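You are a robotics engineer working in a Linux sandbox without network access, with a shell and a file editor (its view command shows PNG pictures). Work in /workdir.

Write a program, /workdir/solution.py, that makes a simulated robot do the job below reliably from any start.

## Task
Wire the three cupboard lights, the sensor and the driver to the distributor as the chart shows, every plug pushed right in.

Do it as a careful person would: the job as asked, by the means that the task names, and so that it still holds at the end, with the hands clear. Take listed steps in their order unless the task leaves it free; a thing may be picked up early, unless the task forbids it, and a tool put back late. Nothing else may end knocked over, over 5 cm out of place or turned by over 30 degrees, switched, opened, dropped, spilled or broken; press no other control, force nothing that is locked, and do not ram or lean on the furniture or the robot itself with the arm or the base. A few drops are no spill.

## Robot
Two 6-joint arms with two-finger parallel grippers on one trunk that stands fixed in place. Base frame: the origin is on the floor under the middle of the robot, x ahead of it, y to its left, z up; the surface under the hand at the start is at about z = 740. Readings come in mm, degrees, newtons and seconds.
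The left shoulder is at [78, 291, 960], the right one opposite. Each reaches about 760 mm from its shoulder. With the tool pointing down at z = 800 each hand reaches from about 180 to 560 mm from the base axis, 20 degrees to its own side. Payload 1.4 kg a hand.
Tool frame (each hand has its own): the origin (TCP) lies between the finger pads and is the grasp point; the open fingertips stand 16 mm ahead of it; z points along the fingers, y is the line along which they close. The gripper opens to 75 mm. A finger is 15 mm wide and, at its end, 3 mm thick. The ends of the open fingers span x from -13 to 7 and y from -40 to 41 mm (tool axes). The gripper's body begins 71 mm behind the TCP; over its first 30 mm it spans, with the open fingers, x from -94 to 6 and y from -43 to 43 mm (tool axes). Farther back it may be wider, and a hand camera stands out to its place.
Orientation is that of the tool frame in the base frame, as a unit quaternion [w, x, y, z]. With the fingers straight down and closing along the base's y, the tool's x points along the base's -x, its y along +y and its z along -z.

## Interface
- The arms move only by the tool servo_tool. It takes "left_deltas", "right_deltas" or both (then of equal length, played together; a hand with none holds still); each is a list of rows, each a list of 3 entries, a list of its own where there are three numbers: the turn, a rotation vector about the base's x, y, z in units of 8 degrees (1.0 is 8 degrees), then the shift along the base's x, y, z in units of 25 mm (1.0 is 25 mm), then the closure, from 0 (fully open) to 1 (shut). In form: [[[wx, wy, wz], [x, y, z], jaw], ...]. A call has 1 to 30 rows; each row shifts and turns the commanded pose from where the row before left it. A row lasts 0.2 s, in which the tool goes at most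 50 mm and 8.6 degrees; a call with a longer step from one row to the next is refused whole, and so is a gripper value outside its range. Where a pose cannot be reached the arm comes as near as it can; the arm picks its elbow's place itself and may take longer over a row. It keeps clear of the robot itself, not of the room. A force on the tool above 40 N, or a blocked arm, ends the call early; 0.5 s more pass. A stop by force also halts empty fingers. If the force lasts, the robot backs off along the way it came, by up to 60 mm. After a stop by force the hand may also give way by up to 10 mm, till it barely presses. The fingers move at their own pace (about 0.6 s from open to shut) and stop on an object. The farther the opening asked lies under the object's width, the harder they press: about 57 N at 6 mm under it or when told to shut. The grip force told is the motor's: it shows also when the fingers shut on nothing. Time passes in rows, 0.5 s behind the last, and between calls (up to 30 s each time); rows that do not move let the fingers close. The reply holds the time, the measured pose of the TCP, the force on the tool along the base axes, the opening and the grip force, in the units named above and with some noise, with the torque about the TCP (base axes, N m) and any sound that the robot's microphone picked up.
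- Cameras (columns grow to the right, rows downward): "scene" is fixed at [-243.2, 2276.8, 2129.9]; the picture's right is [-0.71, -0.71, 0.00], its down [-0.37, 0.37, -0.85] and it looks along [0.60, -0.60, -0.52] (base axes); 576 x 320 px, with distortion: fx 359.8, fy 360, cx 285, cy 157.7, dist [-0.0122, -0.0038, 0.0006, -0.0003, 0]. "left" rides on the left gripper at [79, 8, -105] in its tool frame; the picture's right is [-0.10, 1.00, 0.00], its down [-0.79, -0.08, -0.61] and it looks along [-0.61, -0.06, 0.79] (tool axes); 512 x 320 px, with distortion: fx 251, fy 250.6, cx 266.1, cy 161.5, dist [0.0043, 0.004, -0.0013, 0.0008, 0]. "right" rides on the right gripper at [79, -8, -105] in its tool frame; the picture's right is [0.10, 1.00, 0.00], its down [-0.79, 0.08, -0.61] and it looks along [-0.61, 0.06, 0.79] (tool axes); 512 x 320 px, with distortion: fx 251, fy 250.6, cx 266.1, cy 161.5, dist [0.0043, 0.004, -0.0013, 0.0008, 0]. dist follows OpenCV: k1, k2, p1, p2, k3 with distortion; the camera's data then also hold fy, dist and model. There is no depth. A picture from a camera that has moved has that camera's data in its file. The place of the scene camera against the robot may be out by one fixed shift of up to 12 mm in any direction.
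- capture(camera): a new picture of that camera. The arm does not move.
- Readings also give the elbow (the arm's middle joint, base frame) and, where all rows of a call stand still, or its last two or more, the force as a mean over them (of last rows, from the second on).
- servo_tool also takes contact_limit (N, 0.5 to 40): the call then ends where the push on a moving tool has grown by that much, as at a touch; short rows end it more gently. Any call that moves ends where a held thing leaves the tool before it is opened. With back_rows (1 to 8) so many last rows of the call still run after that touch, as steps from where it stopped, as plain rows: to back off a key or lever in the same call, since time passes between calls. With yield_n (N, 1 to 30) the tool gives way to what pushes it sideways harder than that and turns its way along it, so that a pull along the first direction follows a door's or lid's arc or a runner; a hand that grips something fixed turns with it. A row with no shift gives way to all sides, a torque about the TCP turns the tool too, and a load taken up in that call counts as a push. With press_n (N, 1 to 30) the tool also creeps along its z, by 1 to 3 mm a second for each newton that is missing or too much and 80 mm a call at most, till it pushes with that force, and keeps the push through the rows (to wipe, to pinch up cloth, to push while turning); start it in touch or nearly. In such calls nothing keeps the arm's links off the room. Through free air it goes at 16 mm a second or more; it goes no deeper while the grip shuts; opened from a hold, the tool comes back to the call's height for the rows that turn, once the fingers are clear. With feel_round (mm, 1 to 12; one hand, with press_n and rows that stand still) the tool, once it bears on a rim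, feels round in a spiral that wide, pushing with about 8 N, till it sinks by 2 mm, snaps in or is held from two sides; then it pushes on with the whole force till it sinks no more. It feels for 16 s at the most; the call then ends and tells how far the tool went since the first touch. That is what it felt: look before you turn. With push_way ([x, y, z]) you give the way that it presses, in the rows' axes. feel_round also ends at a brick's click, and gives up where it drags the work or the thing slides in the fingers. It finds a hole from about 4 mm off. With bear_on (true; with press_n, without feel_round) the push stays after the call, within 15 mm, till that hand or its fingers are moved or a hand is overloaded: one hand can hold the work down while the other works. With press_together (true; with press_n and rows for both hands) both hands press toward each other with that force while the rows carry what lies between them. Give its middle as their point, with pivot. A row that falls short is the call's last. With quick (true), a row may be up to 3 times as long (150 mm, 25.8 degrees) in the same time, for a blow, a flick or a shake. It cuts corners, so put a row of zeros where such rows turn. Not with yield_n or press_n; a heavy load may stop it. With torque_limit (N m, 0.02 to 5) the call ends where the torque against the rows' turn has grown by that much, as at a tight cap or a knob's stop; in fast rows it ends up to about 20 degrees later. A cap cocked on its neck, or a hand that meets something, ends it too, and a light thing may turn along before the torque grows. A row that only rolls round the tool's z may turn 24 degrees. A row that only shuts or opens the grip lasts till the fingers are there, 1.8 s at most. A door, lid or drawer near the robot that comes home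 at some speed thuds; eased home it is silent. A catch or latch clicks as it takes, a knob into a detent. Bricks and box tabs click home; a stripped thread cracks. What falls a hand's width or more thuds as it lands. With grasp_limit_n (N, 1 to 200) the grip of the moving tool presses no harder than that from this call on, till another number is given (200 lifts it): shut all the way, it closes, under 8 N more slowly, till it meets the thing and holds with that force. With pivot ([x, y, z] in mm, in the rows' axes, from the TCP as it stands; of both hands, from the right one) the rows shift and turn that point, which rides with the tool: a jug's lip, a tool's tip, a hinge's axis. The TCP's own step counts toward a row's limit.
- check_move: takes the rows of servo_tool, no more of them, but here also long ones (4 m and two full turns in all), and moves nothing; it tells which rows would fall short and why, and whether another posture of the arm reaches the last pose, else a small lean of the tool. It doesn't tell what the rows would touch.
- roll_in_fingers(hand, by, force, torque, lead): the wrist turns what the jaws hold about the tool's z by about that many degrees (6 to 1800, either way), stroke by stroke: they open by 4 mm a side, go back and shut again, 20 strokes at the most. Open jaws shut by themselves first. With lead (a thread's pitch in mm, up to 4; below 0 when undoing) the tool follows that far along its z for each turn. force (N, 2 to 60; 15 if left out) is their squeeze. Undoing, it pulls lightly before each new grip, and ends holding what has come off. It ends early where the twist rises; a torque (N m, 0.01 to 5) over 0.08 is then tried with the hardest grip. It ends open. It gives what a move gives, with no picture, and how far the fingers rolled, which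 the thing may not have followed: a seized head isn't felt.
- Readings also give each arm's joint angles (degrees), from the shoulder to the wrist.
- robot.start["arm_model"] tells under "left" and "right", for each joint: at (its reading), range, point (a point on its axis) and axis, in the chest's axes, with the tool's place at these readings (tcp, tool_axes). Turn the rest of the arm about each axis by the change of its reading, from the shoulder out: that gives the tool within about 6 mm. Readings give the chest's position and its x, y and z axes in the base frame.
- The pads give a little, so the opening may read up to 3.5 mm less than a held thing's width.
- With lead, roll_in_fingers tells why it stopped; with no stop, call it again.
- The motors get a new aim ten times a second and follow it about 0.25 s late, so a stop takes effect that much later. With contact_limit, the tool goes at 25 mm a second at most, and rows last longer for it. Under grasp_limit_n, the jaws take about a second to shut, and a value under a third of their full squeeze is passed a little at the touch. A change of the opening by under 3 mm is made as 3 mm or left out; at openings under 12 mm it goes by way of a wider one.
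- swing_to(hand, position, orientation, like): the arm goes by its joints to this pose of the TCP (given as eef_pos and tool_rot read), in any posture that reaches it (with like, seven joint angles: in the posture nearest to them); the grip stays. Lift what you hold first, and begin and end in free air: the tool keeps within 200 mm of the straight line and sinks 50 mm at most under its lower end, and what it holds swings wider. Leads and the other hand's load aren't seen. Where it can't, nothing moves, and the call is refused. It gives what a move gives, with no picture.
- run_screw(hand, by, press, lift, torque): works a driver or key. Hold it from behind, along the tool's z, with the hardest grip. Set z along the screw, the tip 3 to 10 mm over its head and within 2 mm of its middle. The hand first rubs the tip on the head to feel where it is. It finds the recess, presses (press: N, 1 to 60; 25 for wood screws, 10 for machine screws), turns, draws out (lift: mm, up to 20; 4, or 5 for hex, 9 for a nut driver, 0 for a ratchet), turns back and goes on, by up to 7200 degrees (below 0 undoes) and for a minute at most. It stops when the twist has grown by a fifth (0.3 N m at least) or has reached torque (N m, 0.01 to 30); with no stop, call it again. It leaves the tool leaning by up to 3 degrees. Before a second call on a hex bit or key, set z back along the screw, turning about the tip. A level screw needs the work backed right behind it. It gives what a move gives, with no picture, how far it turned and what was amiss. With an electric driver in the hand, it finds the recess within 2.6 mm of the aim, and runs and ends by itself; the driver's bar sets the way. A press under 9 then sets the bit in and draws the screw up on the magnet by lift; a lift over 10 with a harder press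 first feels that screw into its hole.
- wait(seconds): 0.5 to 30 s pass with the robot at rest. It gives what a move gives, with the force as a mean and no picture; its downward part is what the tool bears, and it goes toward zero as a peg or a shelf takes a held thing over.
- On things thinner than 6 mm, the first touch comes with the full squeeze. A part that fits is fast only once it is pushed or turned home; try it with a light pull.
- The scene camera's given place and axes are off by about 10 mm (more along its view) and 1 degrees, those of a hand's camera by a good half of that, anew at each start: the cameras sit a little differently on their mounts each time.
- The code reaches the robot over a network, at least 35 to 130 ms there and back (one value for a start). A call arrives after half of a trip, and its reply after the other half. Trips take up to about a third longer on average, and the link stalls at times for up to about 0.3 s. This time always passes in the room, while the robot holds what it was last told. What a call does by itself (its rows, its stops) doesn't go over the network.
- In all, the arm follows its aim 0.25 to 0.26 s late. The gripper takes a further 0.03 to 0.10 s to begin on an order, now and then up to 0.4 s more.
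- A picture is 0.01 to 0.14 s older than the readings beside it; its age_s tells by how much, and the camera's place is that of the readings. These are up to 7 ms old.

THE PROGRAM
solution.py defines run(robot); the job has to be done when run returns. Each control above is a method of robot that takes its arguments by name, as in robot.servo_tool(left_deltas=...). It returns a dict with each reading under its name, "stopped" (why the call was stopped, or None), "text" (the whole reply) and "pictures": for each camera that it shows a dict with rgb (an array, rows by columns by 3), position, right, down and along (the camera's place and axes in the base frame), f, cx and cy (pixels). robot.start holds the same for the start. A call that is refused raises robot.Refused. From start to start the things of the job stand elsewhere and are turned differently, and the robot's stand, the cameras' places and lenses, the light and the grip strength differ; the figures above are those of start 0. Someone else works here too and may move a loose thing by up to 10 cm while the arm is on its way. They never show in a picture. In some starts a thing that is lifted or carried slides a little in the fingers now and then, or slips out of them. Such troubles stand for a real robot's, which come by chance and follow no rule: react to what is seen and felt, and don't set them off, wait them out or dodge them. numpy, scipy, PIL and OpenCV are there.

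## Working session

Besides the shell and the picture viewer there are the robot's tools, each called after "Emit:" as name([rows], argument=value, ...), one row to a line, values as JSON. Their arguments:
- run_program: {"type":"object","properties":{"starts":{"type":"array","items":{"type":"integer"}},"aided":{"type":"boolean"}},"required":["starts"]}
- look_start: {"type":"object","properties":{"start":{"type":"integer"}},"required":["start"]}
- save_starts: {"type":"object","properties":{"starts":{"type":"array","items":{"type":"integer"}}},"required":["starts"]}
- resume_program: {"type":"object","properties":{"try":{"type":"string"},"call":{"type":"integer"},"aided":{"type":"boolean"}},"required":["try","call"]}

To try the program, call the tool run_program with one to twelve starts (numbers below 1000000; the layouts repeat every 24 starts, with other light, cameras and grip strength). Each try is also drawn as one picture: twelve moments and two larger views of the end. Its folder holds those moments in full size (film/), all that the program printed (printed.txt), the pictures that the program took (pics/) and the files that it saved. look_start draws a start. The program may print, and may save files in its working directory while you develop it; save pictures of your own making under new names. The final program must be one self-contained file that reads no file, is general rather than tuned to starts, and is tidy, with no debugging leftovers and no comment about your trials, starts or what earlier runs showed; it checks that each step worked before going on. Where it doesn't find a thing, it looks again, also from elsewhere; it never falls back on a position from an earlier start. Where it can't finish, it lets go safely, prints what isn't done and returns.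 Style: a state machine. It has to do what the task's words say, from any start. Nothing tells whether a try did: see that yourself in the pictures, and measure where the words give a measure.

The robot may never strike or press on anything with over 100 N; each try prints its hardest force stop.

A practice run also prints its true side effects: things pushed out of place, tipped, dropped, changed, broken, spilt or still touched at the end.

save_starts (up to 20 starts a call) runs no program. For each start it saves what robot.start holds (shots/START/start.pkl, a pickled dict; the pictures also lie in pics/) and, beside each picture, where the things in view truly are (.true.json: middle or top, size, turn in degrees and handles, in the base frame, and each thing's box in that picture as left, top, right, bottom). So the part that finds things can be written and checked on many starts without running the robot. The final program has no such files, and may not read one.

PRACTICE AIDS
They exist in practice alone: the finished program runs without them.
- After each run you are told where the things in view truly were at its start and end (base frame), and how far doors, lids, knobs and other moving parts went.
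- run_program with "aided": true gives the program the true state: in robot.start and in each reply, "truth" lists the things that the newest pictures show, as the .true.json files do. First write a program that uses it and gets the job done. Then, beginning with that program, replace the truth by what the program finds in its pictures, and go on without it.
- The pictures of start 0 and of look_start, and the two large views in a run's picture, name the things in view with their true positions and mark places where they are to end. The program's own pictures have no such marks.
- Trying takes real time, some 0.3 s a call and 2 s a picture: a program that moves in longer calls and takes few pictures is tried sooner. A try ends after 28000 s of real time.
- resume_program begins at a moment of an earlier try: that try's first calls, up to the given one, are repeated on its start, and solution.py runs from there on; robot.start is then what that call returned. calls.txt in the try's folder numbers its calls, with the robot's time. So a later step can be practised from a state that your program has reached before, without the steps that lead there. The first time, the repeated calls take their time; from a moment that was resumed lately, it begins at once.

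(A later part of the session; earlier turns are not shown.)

```bash
cd /workdir; wc -l src/*.py dev/hooks.py
```

```text
   213 src/a_geometry.py
   167 src/b_arm.py
   194 src/c_calibration.py
   193 src/d_motion.py
   145 src/e_board.py
    73 src/f_chart.py
   261 src/g_leads.py
   229 src/h_plans.py
    53 src/i_outlines.py
   127 src/j_wiring.py
   475 src/z_job.py
   120 dev/hooks.py
  2250 total
```

```bash
cd /workdir; cat src/i_outlines.py; cat dev/ih11.py
```

```text
# ----------------------------------------------------------------------------------------------------------------
# A plug's outline against the table tells how it sits in the fingers, or in its socket
# ----------------------------------------------------------------------------------------------------------------

DROOP = 4.0  # the cable mostly props a lying plug's tail up by about this angle


def paint_of(view, board, colour):
    return np.ascontiguousarray(paints(view, board)[..., COLOURS.index(colour)])


def shade_of(view, board, colour):
    """Like the plug's paint, but a white plug also shows where the fingers' shadow falls on it."""
    paint = paint_of(view, board, colour)
    return np.maximum(paint, greyness(relief_of(view, board)[0])) if colour == WHITE else paint


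def sit_in_hand(views, board, grip, colour):
    """The held plug's pitch and rise against the grip, from views in which only the background differs.

    The camera looks along the plug from behind and above. Points in the plug's upright plane are complex numbers.
    """
    view, paint = views[0], np.min([shade_of(each, board, colour) for each in views], 0)
    axes = view.tool @ grip.tool.T
    plug = Plug(colour, view.tcp - axes @ grip.tcp, axes)
    eye = complex(*((view.eye - plug.centre) @ axes)[::2])
    pitch, rise = [each.ravel() for each in np.meshgrid(np.arange(-32.0, 29.0), np.arange(-5.0, 8.0, 0.25))]
    lefts = np.arange(-4.5, 4.6, 1.0)
    height = np.full(len(lefts), HALF_WIDTH) if view.gap < 15.0 else math.sqrt(2.0) * HALF_WIDTH - np.abs(lefts)
    corners = np.array([along * (HALF_LENGTH - 0.4) + 1j * up * (height - 0.4) for along in (-1, 1) for up in (-1, 1)])
    rays = corners * np.exp(1j * np.radians(pitch))[:, None, None] + 1j * rise[:, None, None] - eye

    def steps(way):
        """The fall of the paint across the upper (1) or the lower (-1) edge, for each pose and each column."""
        edge = np.take_along_axis(rays, (way * np.angle(-rays / eye)).argmax(1)[:, None], 1)[:, 0]
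        inner, outer = [eye + edge * (1.0 + 1j * way * offset / np.abs(edge)) for offset in (-1.0, 1.0)]
        return np.subtract(*[lookup(paint, *view.project(plug.place(p.real, lefts, p.imag))) for p in (inner, outer)])

    fit = steps(1).mean(1) + np.sort(steps(-1), 1)[:, -3:].mean(1)
    best = (fit - 0.03 * (((pitch + DROOP) / 10.0) ** 2 + ((rise + pitch / 5.0 - height.max() + HALF_WIDTH) / 2.5) ** 2)).argmax()
    note("in hand", pitch[best], rise[best], steps(1).mean(1)[best].round(2), fit[best].round(2), view.gap, "|", *grip.tcp, *grip.tool.ravel())  #DBG
    return pitch[best], rise[best]


def sit_in_socket(view, board, colour, socket):
    """How far a plug stands out of its socket by the place of its rear and tail; infinite if it is not there."""
    grid = board.plan(-8.0, socket + 18.0, SOCKET_HEIGHT - 0.5 * HALF_WIDTH, (96, 73), 0.5)
    paint, seen = view.sample(grid.points(), paint_of(view, board, colour))
    behind, aside = np.meshgrid(np.arange(-8.0, 12.0, 0.5), np.arange(-10.0, 10.1, 0.5), indexing="ij")
    shape = np.abs(aside) < np.interp(behind, (-0.1, 0.1, TAIL, TAIL + 0.1), (HALF_WIDTH, 4.0, 2.7, CABLE_RADIUS))
    fits = cv2.matchTemplate(paint * seen, blur(shape.astype(np.float32), 1.5), cv2.TM_CCOEFF_NORMED).max(1)
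    note("in socket", colour, socket, 16.0 + 0.5 * fits.argmax() - 2 * HALF_LENGTH, fits.max().round(2))  #DBG
    return 16.0 + 0.5 * fits.argmax() - 2 * HALF_LENGTH if fits.max() > 0.6 else math.inf
exec(open('/workdir/dev/ih8.py').read().split("if __name__")[0])
def gauge(s,w2=1.0,w3=0.5,cap=0.3,jump=0.15,neutral=0.35,full=False):
    view=cam(s); plug=Plug(s['colour'],*s['p0']); paint=s['paint']; light=np.log(np.mean(s['rgb'],0).astype('f4').mean(2)+10)
    eye=complex(*((view.eye-plug.centre)@plug.axes)[::2])
    pitch,along,slip=[each.ravel() for each in np.meshgrid(np.arange(-40.0,31.0),np.arange(-7.0,7.1,0.5),np.arange(-2.,2.1,1.))]
    rise=0.25*np.maximum(-pitch,0)+0.12*np.maximum(pitch,0)+slip*(0.35+0.06*abs(pitch))
    lefts=np.arange(-4.5,4.6,1.0)
    height=np.full(len(lefts),HALF_WIDTH) if view.gap<15.0 else math.sqrt(2.0)*HALF_WIDTH-np.abs(lefts)
    rise=rise+height.max()-HALF_WIDTH
    i1=0.0 if s['colour']==WHITE else 0.35
    corners=np.array([-(HALF_LENGTH-1.2)-1j*(height-1.2),-HALF_LENGTH+1j*height,HALF_LENGTH-1.2-1j*(height-1.2),HALF_LENGTH-i1+1j*(height-i1)])
    rays=corners*np.exp(1j*np.radians(pitch))[:,None,None]+(along+1j*rise)[:,None,None]-eye
    def shade(image,edge,offset):
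        p=eye+edge*(1.0+1j*offset/np.abs(edge)); return lookup(image,*view.project(plug.place(p.real,lefts,p.imag)))
    def steps(way):
        edge=np.take_along_axis(rays,(way*np.angle(-rays/eye)).argmax(1)[:,None],1)[:,0]
        return shade(paint,edge,-way)-shade(paint,edge,way)
    a,b,c=[shade(light,rays[:,1],-0.15+o).mean(1) for o in (2.0,0,-2.0)]
    ridge=(np.minimum(b-a,cap)+np.minimum(b-c,cap))/cap/2
    shown=np.clip(np.angle(rays[:,3]/rays[:,1]).mean(1)*abs(eye)/3.0-1.0,0,1); ridge=shown*np.maximum(ridge-neutral,0)
    parts=np.array([steps(1).mean(1),np.sort(steps(-1),1)[:,-3:].mean(1),ridge])
    fit=parts[0]+w3*parts[1]+w2*0.5*ridge
    cost=jump*(1-np.exp(-(pitch/1.5)**2))+0.003*abs(pitch)+0.02*slip**2+0.02*(along/2)**2
    best=(fit-cost).argmax()
    return pitch[best],along[best],rise[best],parts[:,best]
if __name__=='__main__':
  kw=eval('dict('+' '.join(sys.argv[1:])+')'); E=[]; n=0
  for s in S:
    g=gauge(s,**kw); t=s['truth']
    if t is not None: E.append((g[0]-t[0],g[1]-t[1],g[2]-t[3]))
    if abs(g[0])>1 or (t is not None and abs(t[0])>3): print(s['name'][-3:],s['k'],s['colour'],s['gap'],'ok' if s['ok'] else 'X ','a%.0f'%np.degrees(np.arctan2(s['eye'][2],-s['eye'][0])),s['fit'],'->',np.round(g[:3],1),g[3].round(2),'' if t is None else ('TRUE',t[[0,1,3]].round(1)))
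  E=np.array(E); print(np.median(E,0),1.48*np.median(abs(E-np.median(E,0)),0),np.percentile(abs(E),95,0))
```

```bash
cd /workdir; cat src/z_job.py
```

```text
# ----------------------------------------------------------------------------------------------------------------
# The job
# ----------------------------------------------------------------------------------------------------------------

# Hand poses for the first look round, as (x, y on the arm's own side, z, heading to that side, tilt).
OVERVIEW = ((300, 330, 960, 0, -5), (330, 150, 980, 0, 10), (370, 220, 950, 0, 28), (380, 20, 950, -20, 22),
            (290, 60, 920, -30, 0))
SOCKETS = (*LAMPS, *TERMINALS.values())
LIFT, CARRY = 24.0, 52.0
FLEX = 0.35  # mm that the hand seems to advance for each newton that it pushes with
# How to try the pin, as (left, up) from the socket and a pitch; one that misses slides down the face.
PROBES = ((0.0, 0.8, 0.0), (0.0, 3.8, 0.0), (0.0, 1.5, 0.0), (2.2, 2.5, 0.0), (-2.2, 2.5, 0.0), (0.0, 1.5, 6.0),
          (0.0, 1.5, -6.0), (0.0, -2.0, 0.0), (0.0, 2.5, 0.0), (0.0, 6.0, 3.0))
# Each push as (N, pitch, yaw): the hand rocks by these angles, and holds less hard, so that a canted pin straightens.
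PUSHES = ((4, 0, 0), (7, 0, 0), (10, 3, 0), (13, 4, 0), (16, 5, 0), (16, 4, 2), (19, 4, -2), (22, 5, 0), (25, 3, 0))
STEADY_PUSH, PUSHING_GRIP, FULL_GRIP = 10.0, 27.0, 200.0  # N; harder pushes come as pulses
PULLS = (0.0, 5.0, 9.0, 13.0)
SEATED = 4.5  # a plug that is seen farther out of its socket than this is pushed again
SURE_PAIRING = 25.0
DETOUR = 5.0  # a direct plan that costs more than this is weighed against laying the plug down first
MOST_SETBACKS, MOST_RESEATS, MOST_STATES = 12, 4, 700


class State(enum.Enum):
    SURVEY = "find the board and calibrate the arms"
    CHART = "read the chart"
    SCAN = "find the loose plugs"
    CHOOSE = "choose the next plug"
    INSPECT = "look closely at the plug"
    DRAW = "draw the plug away from the board"
    PICK = "pick up the plug"
    LAY = "lay the plug down"
    GAUGE = "see how the plug sits in the fingers"
    INSERT = "plug it in"
    VERIFY = "check the sockets"
    RESEAT = "push a plug home again"
    RECOVER = "let go and get clear"
    FINISH = "withdraw"
    DONE = "done"


class Job:
    """The state machine: each state's method does its step, checks it and returns the next state."""

    def __init__(self, robot):
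        self.rig = Rig(robot)
        self.arms = self.rig.arms
        self.views = [View(robot.start["pictures"][arm.hand], arm) for arm in self.arms]
        self.board = self.wiring = self.table = None
        self.step = self.end = self.plan = self.grip = self.held = None
        self.is_due, self.opening = False, OPEN_GAP
        self.setbacks = self.doubts = 0

    def run(self, state=State.SURVEY):
        for count in itertools.count():
            note("==", state.name)  #DBG
            try:
                state = getattr(self, state.name.lower())()
            except Trouble as trouble:
                print(f"Could not {state.value}: {trouble}.")
                note("TROUBLE", state.name, trouble)  #DBG
                self.setbacks += 1
                state = (State.DONE if state is State.FINISH else State.FINISH if self.setbacks > MOST_SETBACKS + 2
                         else State.RECOVER)
            if state is State.DONE:
                return self.report()
            if state in (State.CHOOSE, State.VERIFY) and count > MOST_STATES:
                state = State.FINISH

    def report(self):
        if not self.wiring:
            print("Not done: nothing is wired.")
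            return
        undone = [end.colour for end in self.wiring.ends if end.socket is None or not end.snapped]
        print(f"Not done: these plugs are not right in: {', '.join(undone)}." if undone else "Done: all nine plugs are in.")

    # Looking

    def behold(self, ahead, left, height, swing, tilt, distance, arms=None):
        """A view of a place in the board's frame, by the arm on that side if it can, or None."""
        point = self.board.place(ahead, left, height)
        arms = arms or sorted(self.arms, key=lambda arm: -arm.side * point[1])
        return self.rig.behold(arms, point, self.board.heading + swing, tilt, distance)

    def vary(self, spread):
        """An offset that differs after each setback, so that a second look comes from elsewhere."""
        return spread * math.sin(2.4 * (self.setbacks + self.doubts))

    def look_round(self, arm):
        """Views of the table with open fingers, from which the camera's mount is found."""
        arm.set_gap(FULL_GAP)
        views = []
        for x, y, z, heading, tilt in OVERVIEW:
            self.rig.reach(arm, vec(x + self.vary(20.0), arm.side * (y + self.vary(40.0)), z),
                           tool_axes(arm.side * heading + self.vary(12.0), tilt))
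            views.append(self.rig.look(arm))
        groups = [views] + [list(group) for group in itertools.combinations(views, 2)]
        if arm.eye is arm.told_eye and not any(find_mount(arm, group) for group in groups):
            raise Trouble(f"the {arm.hand} fingertips do not stand out in the pictures")
        return views

    def survey(self):
        views = self.views[:2] + [view for arm in self.arms for view in self.look_round(arm)]
        survey = Survey(self.arms)
        for view in views:
            view.update()
            survey.add(view)
        survey.fit()
        self.board, likeness = Board.find(views)
        note("board", self.board.origin, self.board.heading, likeness)  #DBG
        if likeness < 0.4:
            raise Trouble("the board is not in sight")
        for arm in self.arms[::-1]:
            arm.set_gap(0.0)
            sights = [(-65, left, SOCKET_HEIGHT, 0, 30, 183) for left in (260, 130, 0, -100)]
            sights += [(-120, -50, TABLE, -85, 20, 235), (-100, 80, TABLE, -50, 20, 235), (-95, 285, TABLE, 45, 20, 235),
                       (-120, 380, TABLE, 80, 20, 235), (-190, 300, TABLE, 0, 0, 235), (-150, 80, TABLE, 0, 0, 235)]
            for ahead, left, height, swing, tilt, distance in sights:
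                view = self.behold(ahead, 30.0 + arm.side * left, height, arm.side * swing, tilt, distance, [arm])
                if view:
                    views.append(view)
                    survey.add(view)
        agreeing = survey.fit()
        sighted = self.board.refine(views, SOCKETS)
        note("survey", agreeing, sighted, *[arm.model for arm in self.arms])  #DBG
        if min(agreeing) < 150 or sighted < 8:
            raise Trouble("too few marks and sockets are seen")
        self.views = views
        return State.CHART

    def chart(self):
        readings = []
        for arm in self.arms:
            arm.set_gap(FULL_GAP)
        for left, swing, tilt, distance in ((220, 0, 52, 450), (205, 10, 58, 400), (240, -10, 55, 420), (220, 20, 50, 470)):
            view = self.behold(195.0, left + self.vary(40.0), TABLE + 110.0, swing + self.vary(8.0), tilt, distance)
            reading = view and read_chart(view, self.board, self.views)
            note("chart", reading)  #DBG
            if reading and reading in readings:
                self.wiring = Wiring(self.board, reading)
                return State.SCAN
            readings.append(reading)
        raise Trouble("no two readings agree")

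    def scan(self):
        spots = [(-65, 370), (-180, 370), (-180, 160), (-65, 160), (-65, -50), (-180, -50), (-180, -260), (-65, -260)]
        for arm in self.arms:
            arm.set_gap(0.0)
        views = [self.behold(ahead + self.vary(15.0), left + self.vary(35.0), TABLE, self.vary(15.0), 0.0, 235.0)
                 for ahead, left in (spots[::-1] if self.arms[0] in self.rig.parked else spots)]
        self.table = Scan([view for view in views if view], self.board)
        self.wiring.update(self.table, lambda end: self.way_out(end) == math.inf)
        return State.CHOOSE

    # Deciding

    def choose(self):
        if not self.wiring.loose():
            return State.VERIFY
        steps, margin = self.wiring.steps()
        note("margin", margin, self.wiring.misfit[np.triu_indices(6, 1)].round())  #DBG
        if (margin < SURE_PAIRING or not all(step.end.in_sight for step in steps)) and self.doubts < 2:
            self.doubts += 1
            return State.SCAN
        self.step = next((step for step in steps if self.wiring.is_in_the_way(step, steps[0])), steps[0])
        self.end, self.is_due = self.step.end, self.step is steps[0]
        if not self.end.plug:
            raise Trouble(f"a {self.end.colour} plug is not in sight")
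        self.make_plan()
        return State.INSPECT

    def planner(self, plug):
        end, board = self.end, self.board
        loose = [other.plug for other in self.wiring.loose() if other is not end and other.in_sight]
        seated = [seat(board, other.colour, other.socket) for other in self.wiring.seated() if other is not end]
        return Planner(self.arms, board, plug, self.step.socket, loose, seated, end.failures, end.droop)

    def places(self, planner, stow):
        """Where the chosen plug could be laid down, given where the other end of its lead is."""
        other, arches = self.step.other, set(itertools.chain(*self.wiring.circuits)) - {self.step.socket}
        if other is None or other.socket is not None:
            return planner.places(self.table, self.board.place(-45.0, self.step.other_socket, TABLE), True, arches, stow)
        return planner.places(self.table, other.plug.place(-HALF_LENGTH - TAIL) if other.in_sight else None, False, arches, stow)

    def make_plan(self, sure=True):
        end, planner = self.end, self.planner(self.end.plug)
        self.plan = cheapest([planner.direct()] if self.is_due and sure else [])
        if self.plan.cost > DETOUR:
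            grips, drawing = list(planner.grips()), cheapest(planner.drawings())
            detour = planner.detour(grips, self.places(planner, stow=end.colour != WHITE and not self.is_due))
            self.plan = detour if detour.cost + 1.0 < self.plan.cost else self.plan
            self.plan = drawing if not self.plan or drawing.cost < cheapest(grips).cost else self.plan
        if not self.plan:
            raise Trouble(f"no hand can take the {end.colour} plug")
        p, g = self.plan, self.plan.grip  #DBG
        note("plan", end.colour, self.board.local(end.plug.centre)[:2].round(), round(end.plug.heading), "to", self.step.socket, g.arm.hand, "cost", round(p.cost, 1), "z", g.tool[:, 2], "rev" * int(g.tool[1, 1] < 0), "DRAWING" * (g.hold is END_TO_END), "along", round(g.hold.along), "roll", p.lean[1], "goal", p.goal and (self.board.local(p.goal.centre)[:2].round().tolist(), round(p.goal.heading)))  #DBG

    def look_closely(self):
        """Renews the chosen plug's pose from a near view by the arm that is to handle it, if need be from the sides."""
        end, grip = self.end, self.plan.grip
        grip.arm.set_gap(OPEN_GAP)
        heading = heading_of(grip.pose(end.plug)[1][:, 1]) - 90.0
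        for swing, tilt in ((0.0, 3.0), (55.0, 15.0), (-55.0, 15.0)):
            view = self.rig.behold([grip.arm], end.plug.centre, heading + swing, tilt, 205.0)
            near = [plug for plug in (Scan([view], self.board).plugs(end.colour, end.plug.centre, 45.0) if view else [])
                    if plug.fit > 0.8 * LEAST_FIT[end.colour] and norm(plug.centre - end.plug.centre) < 30.0]
            note("inspect", [((p.centre - end.plug.centre) @ end.plug.axes, round(wrap(p.heading - end.plug.heading), 1), round(float(p.fit), 2), round(float(p.surety), 2)) for p in near])  #DBG
            if near:
                return end.see(min(near, key=lambda plug: norm(plug.centre - end.plug.centre) - 10.0 * plug.fit))
        raise Trouble(f"the {end.colour} plug is not where it was")

    def inspect(self):
        self.look_closely()
        self.make_plan(sure=self.end.plug.surety > 0.6 or self.end.handled > 2)
        return State.DRAW if self.plan.grip.hold is END_TO_END else State.PICK

    # Handling

    def close_on(self, gap=0.0):
        """Sets the open fingers about the chosen plug as planned, and closes them to this gap."""
        rig, grip, plug = self.rig, self.plan.grip, self.end.plug
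        arm, (tcp, tool) = grip.arm, grip.pose(plug)
        self.end.failures.append(grip)
        self.opening = max(grip.hold.gap, OPEN_GAP)
        arm.set_gap(grip.hold.gap)
        rig.reach(arm, tcp + 19.0 * UP, tool)
        rig.move(arm, (tcp + 13.0 * UP, tool), speed=5.0)
        rig.settle(arm, tcp + 13.0 * UP, tool, (1.8, 1.0, 2.5), plug.axes)
        rig.move(arm, (tcp, tool), speed=3.5)
        note("down", (arm.true_pose()[0] - tcp) @ plug.axes, arm.force)  #DBG
        if arm.true_pose()[0][2] < tcp[2] + 6.0 or arm.force[2] < 3.0:
            rig.settle(arm, tcp, tool, (3.0, 2.0, 0.9), plug.axes, nudges=3)
        if arm.true_pose()[0][2] > tcp[2] + 3.5:
            raise Trouble("something lies under the fingers")
        rig.grip(arm, gap)
        note("shut", (arm.true_pose()[0] - tcp) @ plug.axes, np.degrees(rotvec_of(arm.true_pose()[1] @ tool.T)), arm.gap, arm.force)  #DBG

    def take_hold(self):
        grip = self.plan.grip
        if not grip.is_holding():
            raise Trouble("the fingers did not close on the plug alone")
        self.grip = self.held = grip.closed(*grip.arm.true_pose(), self.end.plug)

    def draw(self):
        end, arm = self.end, self.plan.grip.arm
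        self.close_on(2 * HALF_LENGTH - 4.0)
        at, rot = arm.true_pose()
        self.rig.tow(arm, (at + self.plan.goal.centre - end.plug.centre + 3.0 * UP, rot), speed=5.0)
        note("drawn", arm.gap, arm.force)  #DBG
        if arm.gap < 2 * HALF_LENGTH - 2.5:
            raise Trouble("the fingers did not keep it")
        end.plug.centre = self.plan.goal.centre
        self.let_go(arm)
        return State.CHOOSE

    def pick(self):
        self.close_on()
        self.take_hold()
        self.lift()
        self.end.failures.clear()
        self.end.handled += 1
        return State.LAY if self.plan.goal else State.GAUGE

    def lift(self):
        """Raises the held plug, drawing it back from under whatever may lie on its nose and away from the board."""
        arm, plug = self.grip.arm, self.grip.below(self.end.plug)
        at, rot = arm.true_pose()
        shift = -18.0 * level(plug.heading)
        shift -= max(0.0, self.board.local(plug.centre + shift)[0] + 35.0) * self.board.axes[:, 0]
        shift *= arm.strain(at + shift + LIFT * UP, rot) < math.inf
        self.rig.tow(arm, (at + 0.2 * shift + 7.0 * UP, rot), (at + shift + LIFT * UP, rot), speed=9.0)
        self.grip.check()

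    def put_down(self, grip, goal):
        arm = grip.arm
        tcp, tool = grip.pose(goal)
        at, rot = arm.true_pose()
        over = tcp + LIFT * UP - 25.0 * level(goal.heading)
        rise = min(norm(over - at) / 4.0, CARRY - LIFT) * UP
        self.rig.tow(arm, (at + rise, rot), (over + rise, tool), (over, tool), speed=15.0)
        grip.check()
        self.rig.move(arm, (tcp + 6.0 * UP, tool), (tcp - 0.5 * UP, tool), speed=6.0)
        self.end.plug = grip.below(self.end.plug)
        self.let_go(arm)

    def let_go(self, arm):
        self.grip = None
        self.rig.grip(arm, max(arm.gap, self.opening))
        at, rot = arm.true_pose()
        if at[2] < CRUISE:
            self.rig.move(arm, (vec(at[:2], CRUISE), rot), speed=14.0)

    def lay(self):
        self.put_down(self.grip, self.plan.goal)
        return State.CHOOSE if self.is_due else State.SCAN

    # Plugging in

    def gauge(self):
        rig, end, grip = self.rig, self.end, self.grip
        toward = math.copysign(1.0, self.step.other_socket - self.step.socket)
        upright = 8.0 - math.degrees(math.atan2(grip.tool[0, 2], -grip.tool[2, 2]))
        poses = [grip.pose(seat(self.board, end.colour, self.step.socket + toward * left, SOCKET_HEIGHT + up, 95.0,
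                                (upright + pitch, self.plan.lean[1])))
                 for pitch in (0.0, 12.0) for left, up in ((35, 20), (10, 10), (-15, 20), (-40, 10))]
        poses = [pose for pose in poses if grip.arm.strain(*pose) < math.inf][:2]
        if not poses:
            raise Trouble("the hand cannot show it to its camera")
        at, rot = grip.arm.true_pose()
        views = []
        for way in ([(at + (CARRY - LIFT) * UP, rot), poses[0]], poses[-1:]):
            rig.tow(grip.arm, *way, speed=15.0)
            grip.check()
            views.append(rig.look(grip.arm))
        pitch, rise = sit_in_hand(views, self.board, grip, end.colour)
        self.held, end.droop = grip.tipped(pitch, rise), -pitch
        return State.INSERT

    def line_up(self, out, left=0.0, up=0.0):
        """The hand's pose with the held plug so far out of its socket, and so far off the socket's axis."""
        return self.held.pose(seat(self.board, self.end.colour, self.step.socket + left, SOCKET_HEIGHT + up, out, self.plan.lean))

    def insert(self):
        rig, end, arm, pin = self.rig, self.end, self.held.arm, PIN[self.end.colour]
        *probe, pitch = PROBES[end.misses % len(PROBES)]
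        planner = self.planner(end.plug)
        self.plan = next(filter(None, (planner.way_in(self.held, pitch + skew) for skew in (0, -4, 4, -8, 8))), None)
        if not self.plan:
            raise Trouble("it sits askew in the fingers")
        rig.tow(arm, self.line_up(60.0, 26.0 * arm.side, 24.0), self.line_up(32.0, 26.0 * arm.side, 16.0), speed=12.0)
        offset = self.socket_offset(rig.look(arm)) + probe
        rig.move(arm, self.line_up(pin + 18.0, offset[0], 12.0), self.line_up(pin + 10.0, *offset), speed=10.0)
        rig.move(arm, self.line_up(pin + 5.0, *offset), speed=3.0)
        rig.settle(arm, *self.line_up(pin + 5.0, *offset), (1.8, 0.5, 0.5), self.board.axes,
                   self.held.point(HALF_LENGTH + pin), nudges=8)
        self.held.check()
        note("probe", probe, self.plan.lean)  #DBG
        return self.drive_home(offset)

    def drive_home(self, offset):
        """Pushes the plug in and lets go of it if it snaps home or sticks; else draws it back for another try."""
        end = self.end
        if self.push(offset):
            end.snapped, end.reseats = True, 0
        if end.snapped or not self.draw_back():
            end.socket, end.step, self.doubts = self.step.socket, self.step, 0
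            self.let_go(self.held.arm)
            return State.SCAN if end.snapped and self.wiring.loose() else State.VERIFY
        end.socket, end.misses = None, end.misses + 1
        if end.misses % 2 == 0:
            raise Trouble("the plug does not go home")
        return State.GAUGE

    def way_left(self, offset, force=0.0):
        """How far the held plug seems to be from home, as (out, left, up), while the hand pushes with this force."""
        (at, rot), (tcp, tool) = self.held.arm.true_pose(), self.line_up(0.0, *offset)
        tip = self.held.point(HALF_LENGTH + PIN[self.end.colour])
        return (at + rot @ tip - tcp - tool @ tip) @ self.board.axes * [-1, 1, 1] + [FLEX * force, 0, 0]

    def socket_offset(self, view):
        """How far (left, up) the open sockets near the plug's own are seen from where they are reckoned to be."""
        filled = [end.socket for end in self.wiring.ends]
        near = [left for left in SOCKETS if left not in filled and abs(left - self.step.socket) < 100.0]
        sightings = self.board.sightings(view, near, 4.0)
        note("offsets", [(left, (seen - [left, SOCKET_HEIGHT]).round(1)) for left, seen in sightings])  #DBG
        weights = [1.0 / (1.0 + abs(left - self.step.socket) / 30.0) for left, _ in sightings]
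        return sum((weight * (seen - [left, SOCKET_HEIGHT]) for weight, (left, seen) in zip(weights, sightings)),
                   np.zeros(2)) / (0.25 + sum(weights))

    def push(self, offset):
        """Feeds the pin into the socket and pushes ever harder until the plug snaps home. Tells whether it did."""
        rig, arm = self.rig, self.held.arm
        tcp, tool = self.line_up(0.0, *offset)
        tip, ahead = self.held.point(HALF_LENGTH + PIN[self.end.colour]), self.board.axes[:, 0]
        rig.heard, steady, stopped = "", 1.5, None
        rig.squeeze(arm, PUSHING_GRIP)
        rig.move(arm, (tcp, tool), speed=2.0)
        for force, pitch, yaw in PUSHES:
            out, *aside = self.way_left(offset, 0.0 if stopped else steady)
            note("  push", steady, self.way_left(offset, 0.0 if stopped else steady), arm.force, rig.heard)  #DBG
            astray = out < -5.0 or norm(aside) > 6.5 or (out > 14.0 and force > STEADY_PUSH)
            if "snap" in rig.heard or astray or "force" in str(stopped):
                break
            note("  shove", force)  #DBG
            steady, rock = min(force, STEADY_PUSH), turn(self.board.axes @ np.radians([0.0, pitch, yaw]))
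            peak, one_way, other_way = [rig.loaded(arm, spin @ tool, tip, force * ahead) for spin in (np.eye(3), rock, rock.T)]
            pulse = [peak, one_way, peak, other_way, peak] if pitch else []
            stopped = rig.ramp(arm, *pulse, *[rig.loaded(arm, tool, tip, steady * ahead)] * 2)
        rig.ramp(arm, rig.loaded(arm, tool, tip, 0.0 * ahead), pace=4.0)
        rig.squeeze(arm, FULL_GRIP)
        note("  eased", self.way_left(offset), arm.force, arm.gap, rig.heard)  #DBG
        return "snap" in rig.heard

    def draw_back(self):
        """Pulls the held plug back from its socket, harder if it sticks. Tells whether it came."""
        rig, arm, back = self.rig, self.held.arm, -self.board.axes[:, 0]
        (at, rot), tool, tip = arm.true_pose(), self.line_up(0.0)[1], self.held.point(HALF_LENGTH)
        start = at + rot @ tip
        rig.move(arm, (at + 20.0 * back, rot), speed=4.0)
        for force in PULLS:
            if force:
                rig.ramp(arm, *[rig.loaded(arm, tool, tip, force * back)] * 2)
            at, rot = arm.true_pose()
            note("  pull", force, (at + rot @ tip - start) @ self.board.axes, arm.force)  #DBG
            if (at + rot @ tip - start) @ back > 8.0 + FLEX * force:
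                return True
        rig.ramp(arm, rig.loaded(arm, tool, tip, 0.0 * back), pace=4.0)
        return False

    def way_out(self, end):
        """How far a plug is seen to stand out of its socket; if it seems to, the middle one of three looks counts."""
        outs = []
        for swing, tilt in ((0.0, 0.0), (25.0, -8.0), (-25.0, 4.0)):
            view = self.behold(-27.0, end.socket, SOCKET_HEIGHT, swing + self.vary(8.0), tilt, 180.0)
            outs += [sit_in_socket(view, self.board, end.colour, end.socket)] if view else []
            if outs and outs[0] <= SEATED:
                break
        return np.median(outs) if outs else 0.0

    def verify(self):
        for arm in self.arms:
            arm.set_gap(0.0)
        for end in sorted(self.wiring.seated(), key=lambda end: (end.snapped, -end.socket)):
            if end.reseats < (int(not self.wiring.loose()) if end.snapped else MOST_RESEATS):
                out = self.way_out(end)
                if out > SEATED or not end.snapped:
                    end.plug = seat(self.board, end.colour, end.socket, out=min(out, 8.0))
                    self.end, self.step = end, end.step
                    return State.RESEAT
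        return State.SCAN if self.wiring.loose() else State.FINISH

    def reseat(self):
        end = self.end
        end.reseats, end.droop = end.reseats + 1, 0.0
        self.plan = cheapest(self.planner(end.plug).entries[BODY_HOLDS[0]])
        if not self.plan:
            raise Trouble("no hand can reach it")
        end.plug.axes = frame(self.board.heading, *self.plan.lean)
        self.close_on()
        if self.plan.grip.arm.gap < 9.0:
            self.wiring.unseat(end)
        self.take_hold()
        return self.drive_home(np.zeros(2))

    # Ending

    def recover(self):
        grip, self.grip = self.grip, None
        if grip and grip.is_holding():
            self.lay_aside(grip)
        for arm in self.arms:
            if arm not in self.rig.parked:
                self.let_go(arm)
        if self.setbacks > MOST_SETBACKS:
            return State.FINISH
        return State.SCAN if self.wiring else State.CHART if len(self.views) > 2 else State.SURVEY

    def lay_aside(self, grip):
        """Draws the held plug back from the board and lays it on a clear spot, unless it lies on the table already."""
        at, rot = grip.arm.true_pose()
        if (at + rot @ grip.point(0.0))[2] > TABLE + 12.0:
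            back = min(LAID + 5.0 - self.board.local(grip.below(self.end.plug).centre)[0], 0.0)
            self.rig.follow(grip.arm, self.rig.path(grip.arm, [(at + back * self.board.axes[:, 0], rot)], 5.0))
            grip.check()
            planner = self.planner(grip.below(self.end.plug))
            self.put_down(grip, planner.detour([Plan(0.0, grip)], self.places(planner, stow=False)).goal or planner.plug)

    def finish(self):
        for arm in self.arms:
            self.rig.park(arm)
        return State.DONE


def run(robot):
    Job(robot).run()
```

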